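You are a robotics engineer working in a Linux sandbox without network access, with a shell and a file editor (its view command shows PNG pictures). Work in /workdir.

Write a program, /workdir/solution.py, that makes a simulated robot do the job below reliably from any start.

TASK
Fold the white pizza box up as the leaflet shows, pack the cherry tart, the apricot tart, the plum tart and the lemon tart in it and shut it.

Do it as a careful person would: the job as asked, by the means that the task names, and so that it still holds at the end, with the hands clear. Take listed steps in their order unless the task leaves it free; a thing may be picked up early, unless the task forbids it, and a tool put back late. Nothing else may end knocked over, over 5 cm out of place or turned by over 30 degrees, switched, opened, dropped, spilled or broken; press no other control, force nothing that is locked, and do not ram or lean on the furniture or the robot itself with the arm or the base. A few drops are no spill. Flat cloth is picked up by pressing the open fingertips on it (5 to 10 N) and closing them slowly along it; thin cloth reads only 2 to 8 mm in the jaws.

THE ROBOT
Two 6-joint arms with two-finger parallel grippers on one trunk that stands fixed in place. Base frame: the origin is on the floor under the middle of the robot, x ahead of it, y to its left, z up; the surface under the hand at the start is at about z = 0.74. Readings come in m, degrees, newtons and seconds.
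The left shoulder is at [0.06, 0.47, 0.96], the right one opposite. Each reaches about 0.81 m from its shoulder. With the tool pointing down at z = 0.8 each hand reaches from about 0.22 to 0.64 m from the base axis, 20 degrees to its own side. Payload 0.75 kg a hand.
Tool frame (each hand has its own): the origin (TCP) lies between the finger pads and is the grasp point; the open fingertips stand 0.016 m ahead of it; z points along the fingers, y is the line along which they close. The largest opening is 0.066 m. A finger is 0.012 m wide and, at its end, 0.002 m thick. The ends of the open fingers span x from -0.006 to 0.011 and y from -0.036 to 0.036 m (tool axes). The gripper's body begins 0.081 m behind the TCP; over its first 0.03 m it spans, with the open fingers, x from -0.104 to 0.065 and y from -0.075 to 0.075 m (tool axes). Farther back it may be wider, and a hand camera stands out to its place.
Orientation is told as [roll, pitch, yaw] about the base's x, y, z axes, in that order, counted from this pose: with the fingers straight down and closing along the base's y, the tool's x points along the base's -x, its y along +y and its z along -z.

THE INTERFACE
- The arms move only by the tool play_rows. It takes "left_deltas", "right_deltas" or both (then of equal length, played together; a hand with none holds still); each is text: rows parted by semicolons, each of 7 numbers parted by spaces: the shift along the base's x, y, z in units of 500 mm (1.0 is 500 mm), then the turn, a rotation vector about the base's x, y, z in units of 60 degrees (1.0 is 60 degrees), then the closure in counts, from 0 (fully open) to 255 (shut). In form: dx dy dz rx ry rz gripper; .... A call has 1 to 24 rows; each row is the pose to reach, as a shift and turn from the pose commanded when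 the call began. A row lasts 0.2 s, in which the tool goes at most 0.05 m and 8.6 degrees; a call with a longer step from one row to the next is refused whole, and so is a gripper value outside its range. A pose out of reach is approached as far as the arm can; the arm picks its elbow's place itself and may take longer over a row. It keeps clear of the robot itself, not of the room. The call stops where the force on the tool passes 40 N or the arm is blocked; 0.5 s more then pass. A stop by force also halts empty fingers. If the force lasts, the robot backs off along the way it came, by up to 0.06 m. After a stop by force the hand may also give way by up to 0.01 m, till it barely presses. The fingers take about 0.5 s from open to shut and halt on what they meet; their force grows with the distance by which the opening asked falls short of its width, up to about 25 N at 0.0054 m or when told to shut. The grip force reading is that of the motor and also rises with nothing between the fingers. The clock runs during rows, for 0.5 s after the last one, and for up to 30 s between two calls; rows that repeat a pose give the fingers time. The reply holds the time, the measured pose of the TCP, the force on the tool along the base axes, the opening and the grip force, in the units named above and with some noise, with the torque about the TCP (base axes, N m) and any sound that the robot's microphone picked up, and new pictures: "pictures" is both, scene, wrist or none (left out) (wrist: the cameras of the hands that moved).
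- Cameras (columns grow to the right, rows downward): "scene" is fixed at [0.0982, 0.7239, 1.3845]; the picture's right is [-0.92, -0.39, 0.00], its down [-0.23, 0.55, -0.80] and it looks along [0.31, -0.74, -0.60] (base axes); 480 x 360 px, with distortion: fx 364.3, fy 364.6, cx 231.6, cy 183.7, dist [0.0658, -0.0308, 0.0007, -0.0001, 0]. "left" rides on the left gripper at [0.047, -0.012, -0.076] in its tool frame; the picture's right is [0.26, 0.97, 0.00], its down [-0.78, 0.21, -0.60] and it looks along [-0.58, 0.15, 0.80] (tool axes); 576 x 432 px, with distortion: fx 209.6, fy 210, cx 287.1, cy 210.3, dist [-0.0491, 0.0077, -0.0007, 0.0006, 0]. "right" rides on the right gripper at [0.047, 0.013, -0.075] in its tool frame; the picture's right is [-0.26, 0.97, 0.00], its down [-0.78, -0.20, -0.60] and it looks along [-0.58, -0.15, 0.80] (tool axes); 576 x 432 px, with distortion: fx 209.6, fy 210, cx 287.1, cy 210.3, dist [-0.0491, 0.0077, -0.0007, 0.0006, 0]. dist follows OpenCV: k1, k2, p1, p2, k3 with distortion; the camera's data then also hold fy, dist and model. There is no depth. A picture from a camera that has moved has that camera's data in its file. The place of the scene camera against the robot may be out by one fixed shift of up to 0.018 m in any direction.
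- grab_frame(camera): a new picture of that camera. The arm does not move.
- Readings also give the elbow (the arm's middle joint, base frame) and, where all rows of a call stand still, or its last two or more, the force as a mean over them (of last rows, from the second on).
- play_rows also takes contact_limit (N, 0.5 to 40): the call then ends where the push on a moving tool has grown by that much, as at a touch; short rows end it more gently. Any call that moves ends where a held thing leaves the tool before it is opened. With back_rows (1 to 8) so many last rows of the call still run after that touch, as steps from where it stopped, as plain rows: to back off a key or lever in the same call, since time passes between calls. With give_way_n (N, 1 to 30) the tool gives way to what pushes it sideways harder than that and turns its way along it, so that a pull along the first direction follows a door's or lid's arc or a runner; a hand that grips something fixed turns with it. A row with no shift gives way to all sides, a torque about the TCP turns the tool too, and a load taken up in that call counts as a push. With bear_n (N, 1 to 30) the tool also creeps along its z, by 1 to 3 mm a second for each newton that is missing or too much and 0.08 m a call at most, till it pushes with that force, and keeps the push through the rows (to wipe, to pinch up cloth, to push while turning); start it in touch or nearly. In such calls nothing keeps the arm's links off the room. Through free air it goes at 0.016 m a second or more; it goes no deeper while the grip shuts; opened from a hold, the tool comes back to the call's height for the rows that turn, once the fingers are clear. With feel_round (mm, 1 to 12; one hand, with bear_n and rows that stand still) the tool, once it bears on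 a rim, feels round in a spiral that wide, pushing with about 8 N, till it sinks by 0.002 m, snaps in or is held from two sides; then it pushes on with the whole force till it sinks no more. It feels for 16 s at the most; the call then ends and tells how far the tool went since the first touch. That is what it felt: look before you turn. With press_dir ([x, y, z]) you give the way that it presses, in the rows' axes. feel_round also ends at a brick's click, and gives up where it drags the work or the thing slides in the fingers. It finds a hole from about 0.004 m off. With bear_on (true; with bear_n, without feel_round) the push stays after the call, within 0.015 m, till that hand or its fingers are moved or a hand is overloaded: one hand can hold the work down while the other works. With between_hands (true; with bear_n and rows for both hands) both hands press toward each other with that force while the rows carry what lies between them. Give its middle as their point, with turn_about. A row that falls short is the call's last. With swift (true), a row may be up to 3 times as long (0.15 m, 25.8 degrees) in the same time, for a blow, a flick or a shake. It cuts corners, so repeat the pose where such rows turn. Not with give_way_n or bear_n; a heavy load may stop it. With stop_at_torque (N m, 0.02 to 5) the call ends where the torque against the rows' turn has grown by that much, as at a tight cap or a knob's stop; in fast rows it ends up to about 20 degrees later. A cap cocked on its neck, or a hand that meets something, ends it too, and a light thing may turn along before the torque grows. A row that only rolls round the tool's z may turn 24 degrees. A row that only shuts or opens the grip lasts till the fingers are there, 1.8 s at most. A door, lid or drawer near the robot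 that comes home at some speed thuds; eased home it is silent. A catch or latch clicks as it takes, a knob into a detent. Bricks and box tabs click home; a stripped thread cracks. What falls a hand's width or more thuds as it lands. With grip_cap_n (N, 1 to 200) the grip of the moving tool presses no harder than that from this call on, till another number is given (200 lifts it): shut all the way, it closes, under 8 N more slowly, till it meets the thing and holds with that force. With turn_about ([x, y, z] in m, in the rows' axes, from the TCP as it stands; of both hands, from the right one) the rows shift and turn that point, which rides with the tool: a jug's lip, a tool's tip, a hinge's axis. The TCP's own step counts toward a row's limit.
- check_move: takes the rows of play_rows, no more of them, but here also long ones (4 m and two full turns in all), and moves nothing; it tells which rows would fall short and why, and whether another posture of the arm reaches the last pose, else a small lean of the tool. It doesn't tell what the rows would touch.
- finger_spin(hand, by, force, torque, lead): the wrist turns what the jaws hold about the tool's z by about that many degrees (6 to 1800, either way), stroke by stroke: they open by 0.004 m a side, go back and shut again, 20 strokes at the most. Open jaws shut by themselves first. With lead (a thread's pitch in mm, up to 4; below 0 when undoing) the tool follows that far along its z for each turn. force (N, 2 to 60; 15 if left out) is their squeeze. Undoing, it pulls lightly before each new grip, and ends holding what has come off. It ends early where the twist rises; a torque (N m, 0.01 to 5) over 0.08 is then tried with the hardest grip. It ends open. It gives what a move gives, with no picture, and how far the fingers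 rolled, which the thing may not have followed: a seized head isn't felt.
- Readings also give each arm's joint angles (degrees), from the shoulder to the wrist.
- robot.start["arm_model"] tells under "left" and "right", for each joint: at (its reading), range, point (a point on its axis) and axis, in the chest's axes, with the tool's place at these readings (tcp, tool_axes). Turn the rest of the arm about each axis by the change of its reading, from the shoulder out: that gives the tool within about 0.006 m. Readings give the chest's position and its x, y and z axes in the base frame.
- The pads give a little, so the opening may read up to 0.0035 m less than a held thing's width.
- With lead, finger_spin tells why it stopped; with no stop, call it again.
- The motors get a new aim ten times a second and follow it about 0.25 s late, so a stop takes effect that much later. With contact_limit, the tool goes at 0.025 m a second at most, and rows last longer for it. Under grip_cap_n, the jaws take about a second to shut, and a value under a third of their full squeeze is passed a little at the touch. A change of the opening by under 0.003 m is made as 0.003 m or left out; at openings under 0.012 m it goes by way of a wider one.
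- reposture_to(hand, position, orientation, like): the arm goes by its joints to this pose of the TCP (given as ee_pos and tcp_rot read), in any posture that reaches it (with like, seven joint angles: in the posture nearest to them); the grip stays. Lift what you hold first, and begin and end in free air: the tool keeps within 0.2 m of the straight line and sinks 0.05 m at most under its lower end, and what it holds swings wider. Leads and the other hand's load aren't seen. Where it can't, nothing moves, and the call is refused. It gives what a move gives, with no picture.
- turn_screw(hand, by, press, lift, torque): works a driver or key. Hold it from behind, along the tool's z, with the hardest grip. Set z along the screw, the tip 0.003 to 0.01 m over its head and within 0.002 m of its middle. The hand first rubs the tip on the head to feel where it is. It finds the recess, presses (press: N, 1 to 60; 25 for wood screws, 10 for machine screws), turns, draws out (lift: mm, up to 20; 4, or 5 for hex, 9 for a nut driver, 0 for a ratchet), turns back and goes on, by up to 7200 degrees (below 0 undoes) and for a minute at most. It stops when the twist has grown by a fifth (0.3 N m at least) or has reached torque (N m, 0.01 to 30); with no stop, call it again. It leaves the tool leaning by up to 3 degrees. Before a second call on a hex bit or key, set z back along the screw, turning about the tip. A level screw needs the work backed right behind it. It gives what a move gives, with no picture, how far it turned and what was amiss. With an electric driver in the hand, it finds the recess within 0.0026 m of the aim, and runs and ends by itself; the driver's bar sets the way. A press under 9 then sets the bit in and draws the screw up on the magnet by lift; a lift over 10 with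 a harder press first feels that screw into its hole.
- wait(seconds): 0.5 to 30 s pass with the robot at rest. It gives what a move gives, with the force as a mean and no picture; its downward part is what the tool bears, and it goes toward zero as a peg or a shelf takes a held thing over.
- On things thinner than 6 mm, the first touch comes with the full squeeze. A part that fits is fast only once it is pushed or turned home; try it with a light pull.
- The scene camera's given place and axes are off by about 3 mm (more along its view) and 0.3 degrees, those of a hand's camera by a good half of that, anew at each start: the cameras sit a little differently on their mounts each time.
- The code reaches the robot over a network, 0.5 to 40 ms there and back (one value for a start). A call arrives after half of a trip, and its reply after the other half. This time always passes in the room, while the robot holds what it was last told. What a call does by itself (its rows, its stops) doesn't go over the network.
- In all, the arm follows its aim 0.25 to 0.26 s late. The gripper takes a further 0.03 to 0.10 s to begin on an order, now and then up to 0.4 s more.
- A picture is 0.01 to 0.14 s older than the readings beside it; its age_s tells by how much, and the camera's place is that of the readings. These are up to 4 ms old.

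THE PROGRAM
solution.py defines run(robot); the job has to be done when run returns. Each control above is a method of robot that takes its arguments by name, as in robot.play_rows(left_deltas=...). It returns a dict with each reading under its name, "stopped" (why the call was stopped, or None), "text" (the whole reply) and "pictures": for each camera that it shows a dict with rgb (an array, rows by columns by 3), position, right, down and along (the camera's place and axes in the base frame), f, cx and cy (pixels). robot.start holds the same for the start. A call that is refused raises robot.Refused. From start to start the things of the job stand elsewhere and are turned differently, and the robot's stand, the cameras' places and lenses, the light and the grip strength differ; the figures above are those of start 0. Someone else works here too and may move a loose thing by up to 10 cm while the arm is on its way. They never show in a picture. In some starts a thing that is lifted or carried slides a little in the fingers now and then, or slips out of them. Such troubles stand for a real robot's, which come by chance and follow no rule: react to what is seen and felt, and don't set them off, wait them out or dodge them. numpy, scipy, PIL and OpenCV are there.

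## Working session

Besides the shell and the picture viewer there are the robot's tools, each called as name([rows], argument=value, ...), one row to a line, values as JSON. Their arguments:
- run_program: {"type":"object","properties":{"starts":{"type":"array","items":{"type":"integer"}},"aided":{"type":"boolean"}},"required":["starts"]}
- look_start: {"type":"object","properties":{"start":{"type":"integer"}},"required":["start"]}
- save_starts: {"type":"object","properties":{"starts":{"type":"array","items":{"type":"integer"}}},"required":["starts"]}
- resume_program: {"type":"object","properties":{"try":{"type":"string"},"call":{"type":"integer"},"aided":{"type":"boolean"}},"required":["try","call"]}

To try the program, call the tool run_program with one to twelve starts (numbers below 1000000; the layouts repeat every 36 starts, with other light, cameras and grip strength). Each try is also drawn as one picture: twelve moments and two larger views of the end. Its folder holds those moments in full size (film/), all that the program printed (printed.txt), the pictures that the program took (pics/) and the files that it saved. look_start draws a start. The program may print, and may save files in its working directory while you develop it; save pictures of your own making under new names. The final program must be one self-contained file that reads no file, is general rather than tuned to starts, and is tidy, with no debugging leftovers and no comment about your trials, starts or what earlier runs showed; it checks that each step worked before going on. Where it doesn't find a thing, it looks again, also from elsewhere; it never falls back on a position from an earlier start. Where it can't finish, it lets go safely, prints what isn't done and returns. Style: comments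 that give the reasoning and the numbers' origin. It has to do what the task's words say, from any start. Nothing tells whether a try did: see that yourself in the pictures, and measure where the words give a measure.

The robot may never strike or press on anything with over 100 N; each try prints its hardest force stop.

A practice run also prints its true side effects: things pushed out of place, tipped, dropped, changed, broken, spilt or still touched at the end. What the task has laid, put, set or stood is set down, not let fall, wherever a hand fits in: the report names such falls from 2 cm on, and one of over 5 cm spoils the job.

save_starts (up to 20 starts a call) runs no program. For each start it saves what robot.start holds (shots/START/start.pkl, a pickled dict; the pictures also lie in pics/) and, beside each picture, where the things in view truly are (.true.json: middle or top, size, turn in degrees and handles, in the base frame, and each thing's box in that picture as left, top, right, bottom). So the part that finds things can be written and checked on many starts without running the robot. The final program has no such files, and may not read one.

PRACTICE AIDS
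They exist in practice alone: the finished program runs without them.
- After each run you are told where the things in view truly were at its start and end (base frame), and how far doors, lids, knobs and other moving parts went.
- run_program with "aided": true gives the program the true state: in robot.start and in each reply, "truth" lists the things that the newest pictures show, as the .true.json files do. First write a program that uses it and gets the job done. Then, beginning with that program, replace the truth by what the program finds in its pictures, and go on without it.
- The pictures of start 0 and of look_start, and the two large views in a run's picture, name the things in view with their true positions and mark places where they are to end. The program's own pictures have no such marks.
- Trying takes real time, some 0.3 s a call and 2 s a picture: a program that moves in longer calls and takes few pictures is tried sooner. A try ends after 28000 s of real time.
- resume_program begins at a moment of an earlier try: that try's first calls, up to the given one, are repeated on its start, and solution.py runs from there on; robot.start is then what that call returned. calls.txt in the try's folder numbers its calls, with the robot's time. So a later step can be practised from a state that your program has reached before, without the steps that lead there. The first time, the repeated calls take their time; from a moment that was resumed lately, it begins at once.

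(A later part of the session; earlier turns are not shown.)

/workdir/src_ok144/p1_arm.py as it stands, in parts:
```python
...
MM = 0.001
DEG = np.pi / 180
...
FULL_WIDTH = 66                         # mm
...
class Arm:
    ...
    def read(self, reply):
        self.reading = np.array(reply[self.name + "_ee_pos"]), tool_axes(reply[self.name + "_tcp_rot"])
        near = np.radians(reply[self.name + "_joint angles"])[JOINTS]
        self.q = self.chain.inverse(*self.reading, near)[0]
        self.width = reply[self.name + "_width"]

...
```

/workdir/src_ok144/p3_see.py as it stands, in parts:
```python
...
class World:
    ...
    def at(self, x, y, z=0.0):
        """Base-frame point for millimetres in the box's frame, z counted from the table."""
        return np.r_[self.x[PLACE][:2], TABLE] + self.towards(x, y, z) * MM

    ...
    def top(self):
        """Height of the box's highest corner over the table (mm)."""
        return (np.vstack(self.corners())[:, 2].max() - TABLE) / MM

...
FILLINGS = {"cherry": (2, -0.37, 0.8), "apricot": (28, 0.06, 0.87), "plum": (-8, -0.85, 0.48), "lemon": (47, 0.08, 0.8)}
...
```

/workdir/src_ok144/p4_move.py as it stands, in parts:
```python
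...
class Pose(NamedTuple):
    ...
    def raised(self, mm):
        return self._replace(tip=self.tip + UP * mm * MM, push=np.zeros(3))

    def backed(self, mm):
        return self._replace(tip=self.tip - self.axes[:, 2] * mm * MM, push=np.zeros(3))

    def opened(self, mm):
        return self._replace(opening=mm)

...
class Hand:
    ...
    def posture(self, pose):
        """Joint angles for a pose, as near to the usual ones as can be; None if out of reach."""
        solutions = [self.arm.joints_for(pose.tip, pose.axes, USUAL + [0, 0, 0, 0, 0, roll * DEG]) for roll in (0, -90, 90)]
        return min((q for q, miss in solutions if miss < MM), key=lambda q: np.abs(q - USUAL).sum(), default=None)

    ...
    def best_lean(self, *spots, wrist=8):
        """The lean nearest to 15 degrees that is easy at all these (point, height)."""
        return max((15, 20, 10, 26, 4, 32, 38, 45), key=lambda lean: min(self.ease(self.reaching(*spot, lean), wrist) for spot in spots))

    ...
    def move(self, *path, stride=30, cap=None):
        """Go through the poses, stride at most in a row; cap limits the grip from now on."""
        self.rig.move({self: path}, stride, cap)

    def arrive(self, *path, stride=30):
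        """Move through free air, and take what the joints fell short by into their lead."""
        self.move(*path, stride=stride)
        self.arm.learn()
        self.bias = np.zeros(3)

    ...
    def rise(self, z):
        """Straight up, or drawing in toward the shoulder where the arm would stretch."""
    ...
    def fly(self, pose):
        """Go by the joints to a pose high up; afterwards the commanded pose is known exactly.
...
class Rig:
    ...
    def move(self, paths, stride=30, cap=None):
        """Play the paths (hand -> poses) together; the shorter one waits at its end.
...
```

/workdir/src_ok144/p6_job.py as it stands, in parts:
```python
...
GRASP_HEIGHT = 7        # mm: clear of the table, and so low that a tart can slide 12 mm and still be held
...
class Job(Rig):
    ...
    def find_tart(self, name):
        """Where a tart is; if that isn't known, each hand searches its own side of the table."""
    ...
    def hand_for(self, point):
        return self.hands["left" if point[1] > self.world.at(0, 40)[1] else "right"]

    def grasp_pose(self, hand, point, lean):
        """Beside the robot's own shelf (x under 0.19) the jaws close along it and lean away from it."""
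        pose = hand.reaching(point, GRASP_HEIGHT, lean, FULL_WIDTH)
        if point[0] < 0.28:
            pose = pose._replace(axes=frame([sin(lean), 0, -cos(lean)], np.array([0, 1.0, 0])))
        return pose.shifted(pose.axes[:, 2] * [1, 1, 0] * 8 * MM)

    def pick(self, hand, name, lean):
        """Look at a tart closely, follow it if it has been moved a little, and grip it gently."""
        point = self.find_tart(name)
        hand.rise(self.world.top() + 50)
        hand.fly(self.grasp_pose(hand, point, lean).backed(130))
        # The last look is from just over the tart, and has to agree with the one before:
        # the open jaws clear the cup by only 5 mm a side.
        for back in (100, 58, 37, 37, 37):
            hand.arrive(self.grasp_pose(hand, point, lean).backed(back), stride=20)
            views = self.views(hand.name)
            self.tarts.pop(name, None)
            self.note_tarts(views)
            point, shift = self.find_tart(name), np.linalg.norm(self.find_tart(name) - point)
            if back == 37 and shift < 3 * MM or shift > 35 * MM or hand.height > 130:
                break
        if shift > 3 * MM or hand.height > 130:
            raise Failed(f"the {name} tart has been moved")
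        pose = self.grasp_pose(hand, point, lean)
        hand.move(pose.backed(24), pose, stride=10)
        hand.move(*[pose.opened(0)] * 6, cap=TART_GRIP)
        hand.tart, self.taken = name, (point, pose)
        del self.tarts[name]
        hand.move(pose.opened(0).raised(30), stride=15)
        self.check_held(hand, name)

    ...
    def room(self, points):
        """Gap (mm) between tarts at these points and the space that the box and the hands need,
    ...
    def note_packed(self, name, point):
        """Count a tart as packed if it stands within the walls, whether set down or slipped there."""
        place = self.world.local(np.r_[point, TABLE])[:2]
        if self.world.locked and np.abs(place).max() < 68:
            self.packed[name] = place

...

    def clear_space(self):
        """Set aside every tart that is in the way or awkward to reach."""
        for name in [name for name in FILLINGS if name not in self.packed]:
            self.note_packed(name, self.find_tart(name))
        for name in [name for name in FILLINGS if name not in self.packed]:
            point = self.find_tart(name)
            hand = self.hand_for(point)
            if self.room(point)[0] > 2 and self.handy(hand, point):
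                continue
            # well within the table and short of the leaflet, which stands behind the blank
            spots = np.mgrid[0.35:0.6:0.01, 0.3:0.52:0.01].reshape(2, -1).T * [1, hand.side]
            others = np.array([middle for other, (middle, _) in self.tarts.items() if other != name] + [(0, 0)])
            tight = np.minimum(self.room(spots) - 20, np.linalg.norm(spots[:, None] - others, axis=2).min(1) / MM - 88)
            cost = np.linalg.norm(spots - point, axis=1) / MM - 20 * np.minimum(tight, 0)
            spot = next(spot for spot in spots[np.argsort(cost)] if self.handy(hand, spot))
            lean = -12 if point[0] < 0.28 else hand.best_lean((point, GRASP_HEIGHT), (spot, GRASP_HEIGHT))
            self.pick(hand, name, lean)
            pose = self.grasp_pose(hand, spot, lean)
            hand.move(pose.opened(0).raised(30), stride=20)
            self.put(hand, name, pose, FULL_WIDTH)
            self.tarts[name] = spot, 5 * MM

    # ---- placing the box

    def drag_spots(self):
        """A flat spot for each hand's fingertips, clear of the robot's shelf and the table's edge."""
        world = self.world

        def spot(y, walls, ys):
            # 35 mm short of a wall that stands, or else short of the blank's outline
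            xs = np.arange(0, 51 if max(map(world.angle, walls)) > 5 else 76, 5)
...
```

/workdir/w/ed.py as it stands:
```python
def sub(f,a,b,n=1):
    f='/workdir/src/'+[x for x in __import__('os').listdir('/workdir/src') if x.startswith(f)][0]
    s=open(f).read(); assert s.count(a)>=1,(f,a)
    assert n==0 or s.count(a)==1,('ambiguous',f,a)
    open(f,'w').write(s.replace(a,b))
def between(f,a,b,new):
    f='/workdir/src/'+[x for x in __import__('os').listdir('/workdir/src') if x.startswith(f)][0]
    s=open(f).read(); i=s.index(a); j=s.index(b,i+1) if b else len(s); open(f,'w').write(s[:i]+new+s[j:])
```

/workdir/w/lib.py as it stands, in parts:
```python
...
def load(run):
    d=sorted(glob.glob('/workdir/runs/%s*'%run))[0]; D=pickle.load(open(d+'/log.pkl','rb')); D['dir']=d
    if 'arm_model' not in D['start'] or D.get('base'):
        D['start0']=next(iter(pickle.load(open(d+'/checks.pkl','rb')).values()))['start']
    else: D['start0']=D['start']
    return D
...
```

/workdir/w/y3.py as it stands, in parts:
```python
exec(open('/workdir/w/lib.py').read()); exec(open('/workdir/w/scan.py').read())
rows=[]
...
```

```bash
cd /workdir; cat > w/e22.py <<'E'
exec(open('w/ed.py').read())
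sub('p4','(15, 20, 10, 26, 4, 32, 38, 45)','(15, 20, 10, 26, 4, 32, 38, 45, 50)')
sub('p6','''"left" if point[1] > self.world.at(0, 40)[1] else "right"''','''"left" if point[1] > 0 else "right"''')
sub('p6','''        point = self.find_tart(name)
        hand.rise(self.world.top() + 50)
        hand.fly(self.grasp_pose(hand, point, lean).backed(130))
''','''        point, lift = self.find_tart(name), 2.5 * max(lean - 32, 0)     # a far lean brings the camera too low
        hand.rise(self.world.top() + 50)
        hand.fly(self.grasp_pose(hand, point, lean).backed(130).raised(lift))
''')
sub('p6','''hand.arrive(self.grasp_pose(hand, point, lean).backed(back), stride=20)''','''hand.arrive(self.grasp_pose(hand, point, lean).backed(back).raised(lift), stride=20)''')
between('p6','''    def clear_space(self):''','''    # ---- placing the box''','''    def best_first(self, spots, name, aim):
        """These spots for a tart, ordered by how near the aim and how clear of the box and the other tarts."""
        others = np.array([middle for other, (middle, _) in self.tarts.items() if other != name] + [(0, 0)])
        tight = np.minimum(self.room(spots) - 20, np.linalg.norm(spots[:, None] - others, axis=2).min(1) / MM - 88)
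        return spots[np.argsort(np.linalg.norm(spots - aim, axis=1) / MM - 20 * np.minimum(tight, 0))]

    def set_aside(self, hand, name, point):
        """Move a tart to a free and handy spot. It stays level only while the hand keeps its
        lean, so from the very end of the arm's reach it goes just a part of the way."""
        def ease(place, lean):
            return hand.ease(self.grasp_pose(hand, place, lean))

        # well within the table and short of the leaflet, which stands behind the blank
        spots = np.mgrid[0.35:0.6:0.01, 0.3:0.52:0.01].reshape(2, -1).T * [1, hand.side]
        spot = next(spot for spot in self.best_first(spots, name, point) if self.handy(hand, spot))
        lean = -12 if point[0] < 0.28 else hand.best_lean((point, GRASP_HEIGHT), (spot, GRASP_HEIGHT))
        if lean > 20 and min(ease(point, lean), ease(spot, lean)) < -8:
            lean = hand.best_lean((point, GRASP_HEIGHT), wrist=18)
            spots = point + np.mgrid[-0.1:0.001:0.01, -0.2:0.2:0.01].reshape(2, -1).T
            spot = next((near for near in self.best_first(spots, name, spot) if ease(near, lean) > -2), point)
        self.pick(hand, name, lean)
        pose = self.grasp_pose(hand, spot, lean)
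        hand.move(pose.opened(0).raised(30), stride=20)
        self.put(hand, name, pose, FULL_WIDTH)
        self.tarts[name] = spot, 5 * MM

    def clear_space(self):
        """Set aside every tart that is in the way or awkward to reach."""
        for name in [name for name in FILLINGS if name not in self.packed]:
            self.note_packed(name, self.find_tart(name))
        for name in [name for name in FILLINGS if name not in self.packed]:
            for _ in range(3):
                point = self.find_tart(name)
                hand = self.hand_for(point)
                handy = self.handy(hand, point)
                if handy and self.room(point)[0] > 2:
                    break
                self.set_aside(hand, name, point)
                if handy:
                    break

''')
E
python3 w/e22.py; cat > w/h5.py <<'E'
exec(open('/workdir/w/lib.py').read())
D=load('145_start145')
class R: start=D['start0']
job=Job(R); W=job.world; W.x[:]=D['log'][60]['state']['x']; job.edge=.302
log=[]
def pick(hand,name,lean):
    p=job.tarts[name][0]; lift=2.5*max(lean-32,0); g=job.grasp_pose(hand,p,lean)
    qs=[hand.posture(x) for x in (g,g.backed(24),g.backed(37).raised(lift),g.backed(130).raised(lift),g.raised(30))]
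    log.append('lean %d '%lean+' '.join('None' if q is None else '%d/%d'%tuple(q[[2,4]]/DEG) for q in qs))
def put(hand,name,pose,o):
    q=hand.posture(pose); log.append('-> %s %s;'%(pose.tip[:2].round(2),'None' if q is None else '%d/%d'%tuple(q[[2,4]]/DEG)))
job.pick,job.put=pick,put
for h in job.hands.values(): h.move=lambda *a,**k:None
job.find_tart=lambda n: job.tarts[n][0]
for pt in ([.652,-.234],[.68,.244],[.674,-.166],[.668,.206],[.661,-.077],[.69,-.067],[.69,.15],[.72,.15],[.66,.0],[.74,.4],[.72,-.3],[.6,-.05],[.25,-.12],[.3,.6],[.55,.62]):
    job.tarts={'cherry':(np.array([.525,.469]),.005),'apricot':(np.array([.507,-.378]),.005),'plum':(np.array([.4,.45]),.005),'lemon':(np.array(pt),.005)}
    log.clear(); t=time.time(); job.clear_space(); print(pt,'%.1fs'%(time.time()-t),*log)
E
python3 w/h5.py
```

```text
[0.652, -0.234] 0.6s lean 15 133/14 134/18 134/20 134/39 132/20 -> [0.4  0.47] 133/14; lean 26 60/37 65/37 67/37 78/41 60/40 -> [ 0.59 -0.41] 96/19;
[0.68, 0.244] 0.6s lean 15 133/14 134/18 134/20 134/39 132/20 -> [0.4  0.47] 133/14; lean 32 57/33 63/32 66/32 81/33 58/36 -> [0.59 0.52] 100/10;
[0.674, -0.166] 0.8s lean 15 133/14 134/18 134/20 134/39 132/20 -> [0.4  0.47] 133/14; lean 38 55/26 62/24 66/25 84/24 55/28 -> [ 0.64 -0.37] 92/6;
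[0.668, 0.206] 0.7s lean 15 133/14 134/18 134/20 134/39 132/20 -> [0.4  0.47] 133/14; lean 32 56/34 62/33 65/33 80/34 56/37 -> [0.59 0.52] 100/10;
[0.661, -0.077] 1.6s lean 15 133/14 134/18 134/20 134/39 132/20 -> [0.4  0.47] 133/14; lean 45 46/21 56/18 61/20 84/16 48/24 -> [ 0.67 -0.21] 75/6; lean 32 62/29 67/28 70/28 85/30 62/32 -> [ 0.59 -0.41] 101/9;
[0.69, -0.067] 0.8s lean 15 133/14 134/18 134/20 134/39 132/20 -> [0.4  0.47] 133/14; lean 15 None None None None None -> [ 0.59 -0.41] 85/37;
[0.69, 0.15] 1.6s lean 15 133/14 134/18 134/20 134/39 132/20 -> [0.4  0.47] 133/14; lean 45 51/20 60/17 65/19 86/16 53/23 -> [0.7  0.21] 63/14; lean 38 55/27 62/25 66/26 84/26 56/30 -> [0.69 0.4 ] 75/17; lean 26 60/39 65/39 67/39 79/43 60/42 -> [0.59 0.52] 95/21;
[0.72, 0.15] 1.5s lean 15 133/14 134/18 134/20 134/39 132/20 -> [0.4  0.47] 133/14; lean 50 None 54/14 60/17 85/11 44/21 -> [0.73 0.29] 67/6; lean 38 54/28 61/26 65/27 83/26 54/30 -> [0.59 0.52] 105/0;
[0.66, 0.0] 0.8s lean 15 133/14 134/18 134/20 134/39 132/20 -> [0.4  0.47] 133/14; lean 15 None None None None None -> [ 0.59 -0.41] 85/37;
[0.74, 0.4] 0.8s lean 15 133/14 134/18 134/20 134/39 132/20 -> [0.4  0.47] 133/14; lean 38 54/28 61/26 65/27 83/26 55/30 -> [0.64 0.52] 91/8;
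[0.72, -0.3] 0.6s lean 15 133/14 134/18 134/20 134/39 132/20 -> [0.4  0.47] 133/14; lean 32 47/37 54/35 58/35 75/35 47/40 -> [ 0.59 -0.41] 101/9;
[0.6, -0.05] 0.8s lean 15 133/14 134/18 134/20 134/39 132/20 -> [0.4  0.47] 133/14; lean 38 55/25 62/24 66/24 84/24 56/28 -> [ 0.6  -0.25] 92/6;
[0.25, -0.12] 0.4s lean 15 133/14 134/18 134/20 134/39 132/20 -> [0.4  0.47] 133/14; lean -12 102/51 101/54 101/56 93/72 102/55 -> [ 0.35 -0.47] 123/44;
[0.3, 0.6] 0.3s lean 15 133/14 134/18 134/20 134/39 132/20 -> [0.4  0.47] 133/14;
[0.55, 0.62] 0.3s lean 15 133/14 134/18 134/20 134/39 132/20 -> [0.4  0.47] 133/14;
```

```bash
cd /workdir && cat mk.sh && cat src/p6_job.py
```

```text
#!/bin/bash
# [PEEK='"a","b"'] mk.sh until tries [run step]  : development build;  mk.sh final : the program alone
cd /workdir
if [ "$1" = final ]; then cat src/p?_*.py > solution.py; else
echo "{\"until\": ${1:-99}, \"tries\": ${2:-3}, \"resume\": [\"${3:-}\", ${4:-0}], \"peek\": [${PEEK:-}], \"replay\": ${REPLAY:-0}, \"hook\": ${HOOK:-0}}" > cfg.json
cat src/p?_*.py src/z_dbg.py > solution.py; fi
python3 -m py_compile solution.py && python3 -m pyflakes solution.py 2>/dev/null | grep -v imported; true


# ---------------------------------------------------------------------------------------------
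# The job.

# Where the box lies (x, y, yaw, with the lid to the left) until its sides stand, until its front
# wall is locked, and from then on: there the arms reach all round the part in hand with their
# elbows well bent, and keep clear of the robot's own shelf. Last in each line: how far at least
# the box's middle has to be from the table's edge.
STATIONS = np.array([(0.412, -0.115, -6 * DEG, 0.125), (0.403, -0.04, -6 * DEG, 0.105), (0.408, -0.035, 0, 0.112)])
# What the blank and the hands low down take up there, as (half width, least y, most y) in mm
WORK_SPACE = ((150, -205, 372), (45, -380, 392))
# Places of the tarts in the box, far one first; the fingers go into the gaps between them
LID_END_PLACES, FRONT_END_PLACES = ((35, 36), (-33, 36)), ((33, -30), (-33, -30))
TABLE_FRICTION = 0.45   # of the card on the table, measured
GRASP_HEIGHT = 7        # mm: clear of the table, and so low that a tart can slide 12 mm and still be held
TART_GRIP = 3           # N: a tart weighs about 0.4 N and would keep a dent from 7 N on
# (angle, spread) of the back wall, the lid and the flap; a lid that is let go half way springs open
LID_STATES = {"ajar": ((90, 2), (61, 5), (48, 13)), "ajar or shut": ((88, 2), (80, 15), (60, 18)),
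              "shut": ((88, 2), (93, 4), (86, 4)), "sprung": ((52, 4), (45, 13), (45, 13))}


def tarts_show(views):
    """Whether the packed tarts are in sight; a shut lid hides them all."""
    return any(len(find_tarts(view, TABLE + CARD)) > 1 for view in views)


class Job(Rig):
    def __init__(self, robot):
        super().__init__(robot)
        self.sides_raised = self.lid_creased = False
        self.packed = {}                # name -> its place in the box
        self.taken = None               # point and pose at which the tart in hand was gripped

    @property
    def lid_hand(self):
        return self.hands["left" if self.world.sense > 0 else "right"]

    @property
    def front_hand(self):
        return self.hands["right" if self.world.sense > 0 else "left"]

    # ---- finding things

    def look_down(self, hand, point, z, lean=None):
        pose = hand.reaching(point, z, hand.best_lean((point, z)) if lean is None else lean, FULL_WIDTH)
        hand.fly(pose)
        hand.arrive(pose)

    def find_blank(self):
        """Find the flat blank anywhere in reach. A try that has failed may have taught something
        wrong, so the next one begins from nothing, and from other lookouts."""
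        world = self.world
        world.forget()
        self.tarts.clear()
        if self.setbacks:
            x, y = ((0.5, 0.28), (0.42, 0.2), (0.34, 0.3))[self.setbacks % 3]
            for hand in self.hands.values():
                self.look_down(hand, np.array([x, y * hand.side]), 220 + 4 * self.setbacks)
        views = self.views("scene", *HANDS)
        x, y, yaw = world.search(views, range(-88, 90, 4), 0.35, 0.02)
        # The blank's two ends look much alike from afar; its middle lies 83 mm from the floor's.
        # The hands' views are still up to 6 degrees out, so the fit is begun from all round.
        ends = (x, y, yaw), (x - 0.165 * np.sin(yaw), y + 0.165 * np.cos(yaw), yaw + np.pi)
        around = [(0, 0, 0)] + [(0.02 * cos(angle), 0.02 * sin(angle), 0) for angle in range(0, 360, 60)]
        if not self.locate(views, [np.add(end, shift) for shift in around for end in ends], 20):
            raise Failed("the blank is not made out")
        return views

    def calibrate(self):
        """Look at the blank from high and from low, there with the fingertips before the card."""
        scenes, spots = self.find_blank()[:1], self.drag_spots()
        for hand, spot in spots.items():
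            self.look_down(hand, self.world.at(*spot), 190)
        scenes += self.observe("scene", *HANDS)[:1]
        for z in (70, 45):
            self.move({hand: [hand.reaching(self.world.at(*spot), z, hand.best_lean((self.world.at(*spot), z)), FULL_WIDTH)]
                       for hand, spot in spots.items()})
            for view in self.observe(*[hand.name for hand in spots]):
                view.arm.learn()
                if self.world.sight_fingertips(view):
                    del spots[self.hands[view.arm.name]]
            if not spots:
                break
        for view in scenes:
            self.world.aim(view)
        self.edge = max(map(table_edge, scenes))
        self.world.calibrated = True

    def find_box_again(self):
        """Look for the box, folded as it is, up to 0.15 m from where it was."""
        world = self.world
        for away in (210, 130):
            z = max(200, world.top() + 70)
            self.look_down(self.front_hand, world.at(-20, -away), z)
            self.lid_hand.rise(z)
            self.look_down(self.lid_hand, world.at(-20, away + 130), z)
            views = self.views("scene", *HANDS)
            if self.lid_creased:
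                self.expect_lid("sprung" if tarts_show(views) else "shut")
            if self.locate(views, [(*world.x[PLACE][:2], world.x[YAW]), world.search(views, range(-32, 33, 4), 0.15, 0.005)], 8):
                return
        raise Failed("the box is not in sight")

    def find_tart(self, name):
        """Where a tart is; if that isn't known, each hand searches its own side of the table."""
        z = max(240, self.world.top() + 50)
        # (x, y, lean): together these views cover the table from the robot's shelf to the end of its reach
        places = (0.43, 0.42, 4), (0.36, 0.42, -15), (0.43, 0.26, 4), (0.36, 0.3, -20), (0.56, 0.42, 4), (0.56, 0.26, 4), (0.3, 0.26, 4)
        lookouts = [(hand, np.array([x, y * hand.side]), lean) for x, y, lean in places for hand in self.hands.values()]
        for hand, point, lean in [(self.front_hand, self.world.at(0, -50), 4)] * self.world.locked + lookouts:
            if name in self.tarts:
                break
            hand.rise(z)
            self.look_down(hand, point, z, lean)
            self.note_tarts(self.views(hand.name, "scene"))
        if name not in self.tarts:
            raise Failed(f"the {name} tart is not in sight")
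        return self.tarts[name][0]

    # ---- handling tarts

    def hand_for(self, point):
        return self.hands["left" if point[1] > 0 else "right"]

    def grasp_pose(self, hand, point, lean):
        """Beside the robot's own shelf (x under 0.19) the jaws close along it and lean away from it."""
        pose = hand.reaching(point, GRASP_HEIGHT, lean, FULL_WIDTH)
        if point[0] < 0.28:
            pose = pose._replace(axes=frame([sin(lean), 0, -cos(lean)], np.array([0, 1.0, 0])))
        return pose.shifted(pose.axes[:, 2] * [1, 1, 0] * 8 * MM)

    def pick(self, hand, name, lean):
        """Look at a tart closely, follow it if it has been moved a little, and grip it gently."""
        point, lift = self.find_tart(name), 2.5 * max(lean - 32, 0)     # a far lean brings the camera too low
        hand.rise(self.world.top() + 50)
        hand.fly(self.grasp_pose(hand, point, lean).backed(130).raised(lift))
        # The last look is from just over the tart, and has to agree with the one before:
        # the open jaws clear the cup by only 5 mm a side.
        for back in (100, 58, 37, 37, 37):
            hand.arrive(self.grasp_pose(hand, point, lean).backed(back).raised(lift), stride=20)
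            views = self.views(hand.name)
            self.tarts.pop(name, None)
            self.note_tarts(views)
            point, shift = self.find_tart(name), np.linalg.norm(self.find_tart(name) - point)
            if back == 37 and shift < 3 * MM or shift > 35 * MM or hand.height > 130:
                break
        if shift > 3 * MM or hand.height > 130:
            raise Failed(f"the {name} tart has been moved")
        pose = self.grasp_pose(hand, point, lean)
        hand.move(pose.backed(24), pose, stride=10)
        hand.move(*[pose.opened(0)] * 6, cap=TART_GRIP)
        hand.tart, self.taken = name, (point, pose)
        del self.tarts[name]
        hand.move(pose.opened(0).raised(30), stride=15)
        self.check_held(hand, name)

    def check_held(self, hand, name):
        """The cup tapers, and reads 45 to 50 mm where it is held."""
        if not 38 < hand.width < 60:
            hand.tart = None
            raise Failed(f"the {name} tart is not in the fingers")

    def put(self, hand, name, pose, opening):
        """Lower a tart until it just bears on what is under it, and let go."""
        hand.arrive(pose.opened(0).raised(25), stride=15)
        self.check_held(hand, name)
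        hand.move(pose.opened(0).pressing(2), stride=6)
        hand.tart = None
        hand.move(*[pose.opened(opening)] * 3, pose.opened(opening).raised(60), stride=10)

    def put_back(self, hand):
        """Carry the tart in hand back over the box, and set it down where it was taken."""
        name, (point, pose) = hand.tart, self.taken
        hand.move(*[hand.here()] * 4)   # empty jaws need this time to shut
        self.check_held(hand, name)
        hand.rise(self.world.top() + 40)
        hand.move(pose.opened(0).backed(100).raised(max(hand.height - 100, 0)), pose.opened(0).backed(60), stride=20)
        self.put(hand, name, pose, FULL_WIDTH)
        self.tarts[name] = point, 5 * MM

    def stations(self):
        """Where the box should lie, now and later: (x, y, yaw)."""
        world = self.world
        x, y, yaw, clear = STATIONS[2 if world.locked else int(self.sides_raised):].T
        return np.column_stack([np.maximum(x, self.edge + clear), y * world.sense,
                                yaw * world.sense + np.round(world.x[YAW] / np.pi) * np.pi])

    def off_station(self):
        return self.stations()[0] - np.r_[self.world.x[PLACE][:2], self.world.x[YAW]]

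    def way_to_go(self):
        """How far the box's ends are from where they should be (mm)."""
        change = self.off_station()
        return (np.linalg.norm(change[:2]) + 0.2 * abs(change[2])) / MM

    def room(self, points):
        """Gap (mm) between tarts at these points and the space that the box and the hands need,
        at the box's stations and on its way there."""
        on_the_way = [(self.stations()[0] - t * self.off_station(), WORK_SPACE[:1]) for t in np.linspace(1, 0, 7)]
        gaps = []
        for (*middle, yaw), spaces in on_the_way + [(station, WORK_SPACE) for station in self.stations()[-2:]]:
            x, y = ((np.atleast_2d(points) - middle) @ turn(UP * yaw)[:2, :2] / MM).T
            gaps += [np.hypot(np.maximum(np.abs(x) - half, 0), np.maximum(np.maximum(least - y, y - most), 0))
                     for half, least, most in spaces]
        return np.min(gaps, 0) - TART_RADIUS / MM

    def handy(self, hand, point):
        """Whether a tart there can be taken with the small lean that packing needs."""
        return point[0] > 0.28 and hand.ease(hand.reaching(point, GRASP_HEIGHT, 15)) > -3

    def note_packed(self, name, point):
        """Count a tart as packed if it stands within the walls, whether set down or slipped there."""
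        place = self.world.local(np.r_[point, TABLE])[:2]
        if self.world.locked and np.abs(place).max() < 68:
            self.packed[name] = place

    def free_place(self, hand):
        """The first free place in the box, shifted as far as the tarts in it make needful."""
        def gaps(points):
            return np.linalg.norm(points[:, None] - [*self.packed.values(), (1000, 0)], axis=2).min(1)

        places = np.array(LID_END_PLACES + FRONT_END_PLACES if hand is self.lid_hand else FRONT_END_PLACES + LID_END_PLACES)
        place = places[np.minimum(gaps(places), 55).argmax()]
        grid = np.mgrid[-50:51, -46:53].reshape(2, -1).T
        return grid[np.argmin(np.linalg.norm(grid - place, axis=1) + 10 * np.maximum(63 - gaps(grid), 0))]

    def best_first(self, spots, name, aim):
        """These spots for a tart, ordered by how near the aim and how clear of the box and the other tarts."""
        others = np.array([middle for other, (middle, _) in self.tarts.items() if other != name] + [(0, 0)])
        tight = np.minimum(self.room(spots) - 20, np.linalg.norm(spots[:, None] - others, axis=2).min(1) / MM - 88)
        return spots[np.argsort(np.linalg.norm(spots - aim, axis=1) / MM - 20 * np.minimum(tight, 0))]

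    def set_aside(self, hand, name, point):
        """Move a tart to a free and handy spot. It stays level only while the hand keeps its
        lean, so from the very end of the arm's reach it goes just a part of the way."""
        def ease(place, lean):
            return hand.ease(self.grasp_pose(hand, place, lean))

        # well within the table and short of the leaflet, which stands behind the blank
        spots = np.mgrid[0.35:0.6:0.01, 0.3:0.52:0.01].reshape(2, -1).T * [1, hand.side]
        spot = next(spot for spot in self.best_first(spots, name, point) if self.handy(hand, spot))
        lean = -12 if point[0] < 0.28 else hand.best_lean((point, GRASP_HEIGHT), (spot, GRASP_HEIGHT))
        if lean > 20 and min(ease(point, lean), ease(spot, lean)) < -8:
            lean = hand.best_lean((point, GRASP_HEIGHT), wrist=18)
            spots = point + np.mgrid[-0.1:0.001:0.01, -0.2:0.2:0.01].reshape(2, -1).T
            spot = next((near for near in self.best_first(spots, name, spot) if ease(near, lean) > -2), point)
        self.pick(hand, name, lean)
        pose = self.grasp_pose(hand, spot, lean)
        hand.move(pose.opened(0).raised(30), stride=20)
        self.put(hand, name, pose, FULL_WIDTH)
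        self.tarts[name] = spot, 5 * MM

    def clear_space(self):
        """Set aside every tart that is in the way or awkward to reach."""
        for name in [name for name in FILLINGS if name not in self.packed]:
            self.note_packed(name, self.find_tart(name))
        for name in [name for name in FILLINGS if name not in self.packed]:
            for _ in range(3):
                point = self.find_tart(name)
                hand = self.hand_for(point)
                handy = self.handy(hand, point)
                if handy and self.room(point)[0] > 2:
                    break
                self.set_aside(hand, name, point)
                if handy:
                    break

    # ---- placing the box

    def drag_spots(self):
        """A flat spot for each hand's fingertips, clear of the robot's shelf and the table's edge."""
< truncated lines 281-376 >
....unhold()

    def crease_wing(self, s):
        """A wing slides in past the side only if it stands at 87 degrees or more."""
        Crease(self.lid_hand, named("wing", s), 260).set_to(86.5)

    def crease_flap(self):
        """Only half creased, the flap springs against the inner wall, and that keeps the lid shut."""
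        Crease(self.lid_hand, "flap").set_to(48)

    def behind_lid(self, angle):
        """The shut fingers on the outside of the lid, which turns with the back wall at this angle.
        Under 12 degrees the gripper's body would come down to the height of a tart."""
        angle = max(angle, 12)
        return self.lid_hand.pose(0, 96.6 + 205 * cos(angle) + 3 * sin(angle), 1.4 + 205 * sin(angle),
                                  -np.interp(angle, (60, 90), (55, 35)))

    def on_lid(self, gape, r, hand=None, lean=-35):
        """The shut fingers r out on the lid, which gapes by this angle from the upright back wall."""
        return (hand or self.lid_hand).pose(0, 97.5 - r * cos(gape) + 3 * sin(gape), 49.4 + r * sin(gape) + 2.6 * cos(gape), lean)

    def lid_slope(self):
        return min(self.world.angle("back") + 0.8 * self.world.angle("lid"), 90)

    def get_behind_lid(self):
        hand, pose = self.lid_hand, self.behind_lid(self.lid_slope() - 10)
        hand.rise(self.world.top() + 50)
        hand.fly(pose.backed(110).raised(max(self.world.top() - 70, 60)))
        hand.arrive(pose.backed(110), pose.shifted(self.world.towards(0, 45 * MM)))
        hand.move(pose, stride=15, cap=FULL_GRIP)

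    def raise_lid(self):
        """Lift the lid by a wing until a finger fits behind it, then push the back wall upright."""
        world, hand = self.world, self.lid_hand
        self.front_hand.hold(0, -22, 25, 14)

        def on_wing(angle, opening=0):
            return hand.pose(-87.6, 96.6 + 172 * cos(angle) - 20 * sin(angle), 1.4 + 172 * sin(angle) + 20 * cos(angle),
                             0.3 * angle - 10, opening, crosswise=True)

        if world.angle("back") < 13:
            hand.fly(on_wing(0, 24).raised(90))
            hand.arrive(on_wing(self.lid_slope(), 24).raised(40))
            self.observe(hand.name)
            start = max(self.lid_slope(), 0)
            hand.move(on_wing(start, 24), *[on_wing(start)] * 4, stride=20, cap=12)
            if not 1.2 < hand.width < 5:
                raise Failed("the wing is not between the fingers")
            world.expect("back", 18, 13)
            world.expect("lid", 4, 3)
            hand.move(*map(on_wing, np.linspace(start, 70, 15)[1:]), stride=20)
            hand.move(*map(on_wing, range(65, 19, -5)), *[on_wing(20, 24)] * 2, on_wing(20, 24).backed(80), stride=20)
            self.observe(*HANDS)
            if world.doubt("back") > VAGUE or world.angle("back") < 13:
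                raise Failed("the lid does not stay lifted")
        self.get_behind_lid()
        world.expect("back", 35, 13)
        hand.move(*map(self.behind_lid, np.linspace(self.lid_slope() - 15, 90, 15)), *[self.on_lid(gape, 150) for gape in (85, 80, 75, 70)], stride=20)
        hand.move(*map(self.behind_lid, (90, 75, 60, 45, 30)), self.behind_lid(27).backed(90), stride=20)
        self.front_hand.unhold()
        self.observe("scene", self.front_hand.name)
        if world.doubt("back") > VAGUE or world.angle("back") < 25:
            raise Failed("the back wall does not stay up")
        hand.park()

    # ---- packing and shutting

    def pack(self, name):
        world = self.world
        self.clear_space()
        if name in self.packed:
            return
        hand = self.hand_for(self.find_tart(name))
        other = self.front_hand if hand is self.lid_hand else self.lid_hand
        if abs(other.here().tip[1]) < 0.3:
            other.park()
        place = self.free_place(hand)
        lean = min(hand.best_lean((self.find_tart(name), GRASP_HEIGHT), (world.at(*place), GRASP_HEIGHT)), 20)
        self.pick(hand, name, lean)

        def goal():
            return self.grasp_pose(hand, world.at(*place), lean).raised(CARD / MM).opened(0)

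        # as low as can be: the one hand has to pass over the raised lid, the other over the front wall
        if hand is self.lid_hand:
            high = world.top() + 30
            way = [hand.here().raised(high - 30), goal().raised(high).shifted(world.towards(0, 0.12))]
        else:
            way = [hand.here().raised(38)]
        hand.arrive(*way, goal().raised(65), stride=25)
        self.check_held(hand, name)
        self.observe(hand.name, "scene")
        self.put(hand, name, goal(), 60)
        seen = find_tarts(self.views(hand.name)[0], TABLE + CARD)
        if name in seen:
            self.note_packed(name, seen[name][0])
        if name not in self.packed:
            raise Failed(f"the {name} tart is not seen in the box")
        hand.move(*[pose.opened(60) for pose in way[::-1]])

    def before_box(self):
        return self.front_hand.pose(-15, -185, 120, 24)

    def expect_lid(self, state):
        for name, (angle, spread) in zip(("back", "lid", "flap"), LID_STATES[state]):
            self.world.expect(name, angle, spread)

    def lid_is_down(self):
        self.expect_lid("ajar or shut")
        self.observe("scene", *HANDS, slid=6)
        return self.world.doubt("lid") < VAGUE and self.world.angle("back") + self.world.angle("lid") > 170

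    def astride(self, gape, r=None, lean=-35):
        """The open fingers, one of them r out on the lid; if no r is given, so far out that at the
        full lean the other one is just behind the back wall."""
        pose = self.on_lid(gape, r or (53.5 + 3 * sin(gape)) / cos(gape), lean=lean)
        return pose.shifted(self.world.towards(0, cos(lean), sin(lean)) * FULL_WIDTH / 2 * MM).opened(FULL_WIDTH)

    def back_up_front(self):
        """Set the shut fingers against the front wall, or a push on the lid may slide the box.
        If it has slid already, they first push it back to its station."""
        world, front = self.world, self.front_hand
        for _ in range(3):
            front.arrive(front.pose(0, -160, 90, 50), front.pose(0, -125, 35, 50))
            front.move(front.pose(0, -100, 30, 50), stride=10)
            slid = world.local(np.r_[self.stations()[0][:2], TABLE])[1]
            if slid < 25:
                return
            front.move(front.pose(0, slid - 100, 30, 50), stride=4)
            world.loosen(8, 0, slid)
            self.leave_front(slid=6)
        raise Failed("the box does not slide to its station")

    def leave_front(self, slid=4):
        front = self.front_hand
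        front.arrive(front.pose(0, -150, 50, 50), self.before_box(), stride=20)
        self.observe("scene", front.name, slid=slid)

    def lower_lid(self):
        """Push on the lid far out. While its own crease is new and stiff, the back wall rises first."""
        world, hand = self.world, self.lid_hand
        self.get_behind_lid()
        angles = np.linspace(self.lid_slope(), 90, 11)
        world.expect("back", 40, 13)
        hand.move(*map(self.behind_lid, angles), stride=20)
        self.lid_creased = True
        hand.arrive(*[self.astride(gape, np.interp(gape, (45, 65), (110, 150)), np.interp(gape, (40, 70), (-12, -35)))
                      for gape in range(85, 29, -5)], stride=12)
        self.expect_lid("ajar")
        self.leave_front()
        hand.move(self.astride(24, lean=-12), self.astride(22, lean=-12), stride=8)

    def lower_sprung_lid(self):
        """A creased lid would give first and jam its wings behind the ears. So the back wall itself
        is pushed upright, and the fingers then open over the lid."""
        world, hand = self.world, self.lid_hand

        def on_back(angle, opening=0, lean=-55):
            pose = hand.pose(0, 96.6 + 37 * cos(angle) + 2.5 * sin(angle), 1.4 + 37 * sin(angle), lean, opening)
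            return pose.shifted(world.towards(0, -cos(lean), -sin(lean)) * opening / 2 * MM)

        hand.rise(world.top() + 50)
        hand.fly(on_back(40).backed(170).raised(60))
        hand.arrive(on_back(40).backed(130), on_back(40).backed(40))
        hand.move(on_back(40).backed(40), cap=FULL_GRIP)
        hand.guide(*map(on_back, range(40, 91, 10)))
        hand.guide(*[on_back(90, opening) for opening in np.linspace(0, FULL_WIDTH, 9)])
        hand.guide(*[on_back(90, FULL_WIDTH, lean) for lean in (-48, -41, -35)])
        self.expect_lid("ajar")
        self.leave_front()

    def tuck_flap(self):
        """One hand holds the lid ajar and keeps the box from sliding, while the other bends the
        flap in past the inner wall. Only when the lid is half way down may that hand draw back."""
        world, hand, front = self.world, self.lid_hand, self.front_hand

        def flank(y, z, push):
            # leaning by 24 degrees, the flank of the shut fingers is upright and bears on the flap's edge
            return front.pose(0, y - 2, z, 24)._replace(push=world.towards(0, push))

        front.arrive(front.pose(0, -150, 118, 24), flank(-123, 92, 0), stride=20)
        hand.bias = np.zeros(3)
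        hand.guide(self.astride(22).pressing(2))
        hand.guide(self.astride(22)._replace(push=world.towards(0, -2, -3)), gain=(0, 0.6))
        for y, z, push in ((-116, 91, 0), (-108, 88, 1), (-96, 70, 3), (-86, 66, 4), (-79, 63, 4), (-78, 58, 4)):
            front.guide(flank(y, z, push), stride=5, gain=(0.6, 0.6))
        # The edge has to slide down the flank, which so near the hinge takes 8 N or more.
        # Its friction then holds the box, and the finger behind the back wall is taken off.
        for press in range(3, 20, 3):
            hand.guide(self.astride(9, lean=-29).pressing(press), stride=5, gain=(0, 0))
            if hand.here().tip[2] < self.astride(11, lean=-29).tip[2]:
                break
        self.move({front: [flank(-83, 56, 3).shifted(front.bias), flank(-90, 57, 0)],
                   hand: [self.astride(0, lean=-29).pressing(min(press, 10))]}, 3)

    def close_lid(self):
        """The hand on the lid rises only a little until the lid is seen to stay down."""
        hand, front = self.lid_hand, self.front_hand
        for _ in range(4):
            try:
                self.tuck_flap()
            except Failed as trouble:
                print(f"While tucking the flap in: {trouble}.")
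            away = front.here().raised(4).shifted(self.world.towards(0, -18 * MM))
            front.arrive(away, away.raised(40), self.before_box(), stride=12)
            hand.move(hand.here(), self.astride(22, lean=-12), stride=8)
            if self.lid_is_down():
                return hand.move(hand.here().raised(30), hand.pose(0, 160, 130, -35, FULL_WIDTH), stride=15)
            if self.world.angle("back") + self.world.angle("lid") < 143:
                break                   # the fingers are not on the lid where they should be
        raise Failed("the flap does not go in")

    def shut(self):
        front = self.front_hand
        front.fly(self.before_box())
        front.move(self.before_box(), cap=FULL_GRIP)
        try:
            self.observe("scene", front.name)
            if self.world.angle("back") < 75:
                self.back_up_front()
                (self.lower_sprung_lid if self.lid_creased else self.lower_lid)()
                self.close_lid()
            front.arrive(self.on_lid(18, 168, front, 24), self.on_lid(12, 168, front, 24), stride=15)
            front.move(self.on_lid(2, 168, front, 24), self.on_lid(-1.5, 168, front, 24).pressing(3), stride=4)
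            front.arrive(self.on_lid(3, 168, front, 24), self.before_box(), stride=15)
            if tarts_show(self.views(front.name)) or not self.lid_is_down():
                raise Failed("the lid does not stay shut")
        except Failed:
            if self.lid_creased:
                self.expect_lid("sprung")
            raise

    # ---- the whole

    def steps(self):
        """(what is to be done, how), in the leaflet's order."""
        yield "finding the blank and learning how the arms stand", self.calibrate
        yield "placing the blank", self.centre
        for s in (1, -1):
            yield "raising the sides", self.with_room(self.lid_hand, self.raise_side, s, slack=5)
        yield "folding the back ears in", self.with_room(None, self.fold_ears, "back")
        yield "folding the front ears in", self.with_room(None, self.fold_ears, "front")
        yield "folding and locking the front wall", self.fold_front
        for s in (1, -1):
            yield "folding the lid's wings", self.with_room(self.front_hand, self.crease_wing, s, slack=11 if s > 0 else 18)
        yield "folding the lid's flap", self.with_room(self.front_hand, self.crease_flap, slack=18)
        # the back wall would jam under ears that rest much short of square
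        yield "setting the back ears square", self.with_room(None, self.fold_ears, "back", 154, 86)
        yield "raising the back wall and the lid", self.raise_lid
        for name in FILLINGS:
            yield f"packing the {name} tart", lambda name=name: self.pack(name)
        yield "shutting the lid", self.shut

    def with_room(self, idle, step, *arguments, slack=12):
        """The step, begun with the box at its station, the tarts clear and the idle hand parked."""
        def prepared():
            for hand in self.hands.values():
                hand.unhold()
            self.clear_space()
            self.centre(5 if self.setbacks else slack)
            if idle and abs(idle.here().tip[1]) < 0.38:
                idle.park()
            step(*arguments)
        return prepared

    def let_go(self):
        for hand in sorted(self.hands.values(), key=lambda hand: hand.pin):
            for tries in range(5):
                try:
                    if hand.tart and tries < 3:
                        self.put_back(hand)
                    hand.withdraw()
                    break
                except Failed as trouble:
                    print(f"While letting go: {trouble}.")

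    def attempt(self, what, step, tries=10):
        for self.setbacks in range(tries):
            try:
                if self.setbacks and self.world.calibrated:
                    self.find_box_again()
                step()
                return True
            except Failed as trouble:
                print(f"While {what}: {trouble}.")
                self.let_go()
        return False

    def finish(self):
        self.let_go()
        for hand in self.hands.values():
            hand.park()


def run(robot):
    job = Job(robot)
    steps = job.steps()
    for what, step in steps:
        if not job.attempt(what, step):
            print("Not done:", ", ".join(dict.fromkeys([what] + [what for what, _ in steps])) + ".")
            break
    else:
        print("The box is folded, packed and shut.")
    try:
        job.finish()
    except Failed as trouble:
        print(f"While clearing the hands: {trouble}.")
```

```bash
cd /workdir && cat w/h5.py && diff -r src src_ok144 | head -200
```

```text
exec(open('/workdir/w/lib.py').read())
D=load('145_start145')
class R: start=D['start0']
job=Job(R); W=job.world; W.x[:]=D['log'][60]['state']['x']; job.edge=.302
log=[]
def pick(hand,name,lean):
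    p=job.tarts[name][0]; lift=2.5*max(lean-32,0); g=job.grasp_pose(hand,p,lean)
    qs=[hand.posture(x) for x in (g,g.backed(24),g.backed(37).raised(lift),g.backed(130).raised(lift),g.raised(30))]
    log.append('lean %d '%lean+' '.join('None' if q is None else '%d/%d'%tuple(q[[2,4]]/DEG) for q in qs))
def put(hand,name,pose,o):
    q=hand.posture(pose); log.append('-> %s %s;'%(pose.tip[:2].round(2),'None' if q is None else '%d/%d'%tuple(q[[2,4]]/DEG)))
job.pick,job.put=pick,put
for h in job.hands.values(): h.move=lambda *a,**k:None
job.find_tart=lambda n: job.tarts[n][0]
for pt in ([.652,-.234],[.68,.244],[.674,-.166],[.668,.206],[.661,-.077],[.69,-.067],[.69,.15],[.72,.15],[.66,.0],[.74,.4],[.72,-.3],[.6,-.05],[.25,-.12],[.3,.6],[.55,.62]):
    job.tarts={'cherry':(np.array([.525,.469]),.005),'apricot':(np.array([.507,-.378]),.005),'plum':(np.array([.4,.45]),.005),'lemon':(np.array(pt),.005)}
    log.clear(); t=time.time(); job.clear_space(); print(pt,'%.1fs'%(time.time()-t),*log)
diff -r src/p4_move.py src_ok144/p4_move.py
107c107
<         return max((15, 20, 10, 26, 4, 32, 38, 45, 50), key=lambda lean: min(self.ease(self.reaching(*spot, lean), wrist) for spot in spots))
---
>         return max((15, 20, 10, 26, 4, 32, 38, 45), key=lambda lean: min(self.ease(self.reaching(*spot, lean), wrist) for spot in spots))
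diff -r src/p6_job.py src_ok144/p6_job.py
124c124
<         return self.hands["left" if point[1] > 0 else "right"]
---
>         return self.hands["left" if point[1] > self.world.at(0, 40)[1] else "right"]
135c135
<         point, lift = self.find_tart(name), 2.5 * max(lean - 32, 0)     # a far lean brings the camera too low
---
>         point = self.find_tart(name)
137c137
<         hand.fly(self.grasp_pose(hand, point, lean).backed(130).raised(lift))
---
>         hand.fly(self.grasp_pose(hand, point, lean).backed(130))
141c141
<             hand.arrive(self.grasp_pose(hand, point, lean).backed(back).raised(lift), stride=20)
---
>             hand.arrive(self.grasp_pose(hand, point, lean).backed(back), stride=20)
228,253d227
<     def best_first(self, spots, name, aim):
<         """These spots for a tart, ordered by how near the aim and how clear of the box and the other tarts."""
<         others = np.array([middle for other, (middle, _) in self.tarts.items() if other != name] + [(0, 0)])
<         tight = np.minimum(self.room(spots) - 20, np.linalg.norm(spots[:, None] - others, axis=2).min(1) / MM - 88)
<         return spots[np.argsort(np.linalg.norm(spots - aim, axis=1) / MM - 20 * np.minimum(tight, 0))]
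< 
<     def set_aside(self, hand, name, point):
<         """Move a tart to a free and handy spot. It stays level only while the hand keeps its
<         lean, so from the very end of the arm's reach it goes just a part of the way."""
<         def ease(place, lean):
<             return hand.ease(self.grasp_pose(hand, place, lean))
< 
<         # well within the table and short of the leaflet, which stands behind the blank
<         spots = np.mgrid[0.35:0.6:0.01, 0.3:0.52:0.01].reshape(2, -1).T * [1, hand.side]
<         spot = next(spot for spot in self.best_first(spots, name, point) if self.handy(hand, spot))
<         lean = -12 if point[0] < 0.28 else hand.best_lean((point, GRASP_HEIGHT), (spot, GRASP_HEIGHT))
<         if lean > 20 and min(ease(point, lean), ease(spot, lean)) < -8:
<             lean = hand.best_lean((point, GRASP_HEIGHT), wrist=18)
<             spots = point + np.mgrid[-0.1:0.001:0.01, -0.2:0.2:0.01].reshape(2, -1).T
<             spot = next((near for near in self.best_first(spots, name, spot) if ease(near, lean) > -2), point)
<         self.pick(hand, name, lean)
<         pose = self.grasp_pose(hand, spot, lean)
<         hand.move(pose.opened(0).raised(30), stride=20)
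<         self.put(hand, name, pose, FULL_WIDTH)
<         self.tarts[name] = spot, 5 * MM
< 
259,267c233,248
<             for _ in range(3):
<                 point = self.find_tart(name)
<                 hand = self.hand_for(point)
<                 handy = self.handy(hand, point)
<                 if handy and self.room(point)[0] > 2:
<                     break
<                 self.set_aside(hand, name, point)
<                 if handy:
<                     break
---
>             point = self.find_tart(name)
>             hand = self.hand_for(point)
>             if self.room(point)[0] > 2 and self.handy(hand, point):
>                 continue
>             # well within the table and short of the leaflet, which stands behind the blank
>             spots = np.mgrid[0.35:0.6:0.01, 0.3:0.52:0.01].reshape(2, -1).T * [1, hand.side]
>             others = np.array([middle for other, (middle, _) in self.tarts.items() if other != name] + [(0, 0)])
>             tight = np.minimum(self.room(spots) - 20, np.linalg.norm(spots[:, None] - others, axis=2).min(1) / MM - 88)
>             cost = np.linalg.norm(spots - point, axis=1) / MM - 20 * np.minimum(tight, 0)
>             spot = next(spot for spot in spots[np.argsort(cost)] if self.handy(hand, spot))
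>             lean = -12 if point[0] < 0.28 else hand.best_lean((point, GRASP_HEIGHT), (spot, GRASP_HEIGHT))
>             self.pick(hand, name, lean)
>             pose = self.grasp_pose(hand, spot, lean)
>             hand.move(pose.opened(0).raised(30), stride=20)
>             self.put(hand, name, pose, FULL_WIDTH)
>             self.tarts[name] = spot, 5 * MM
```

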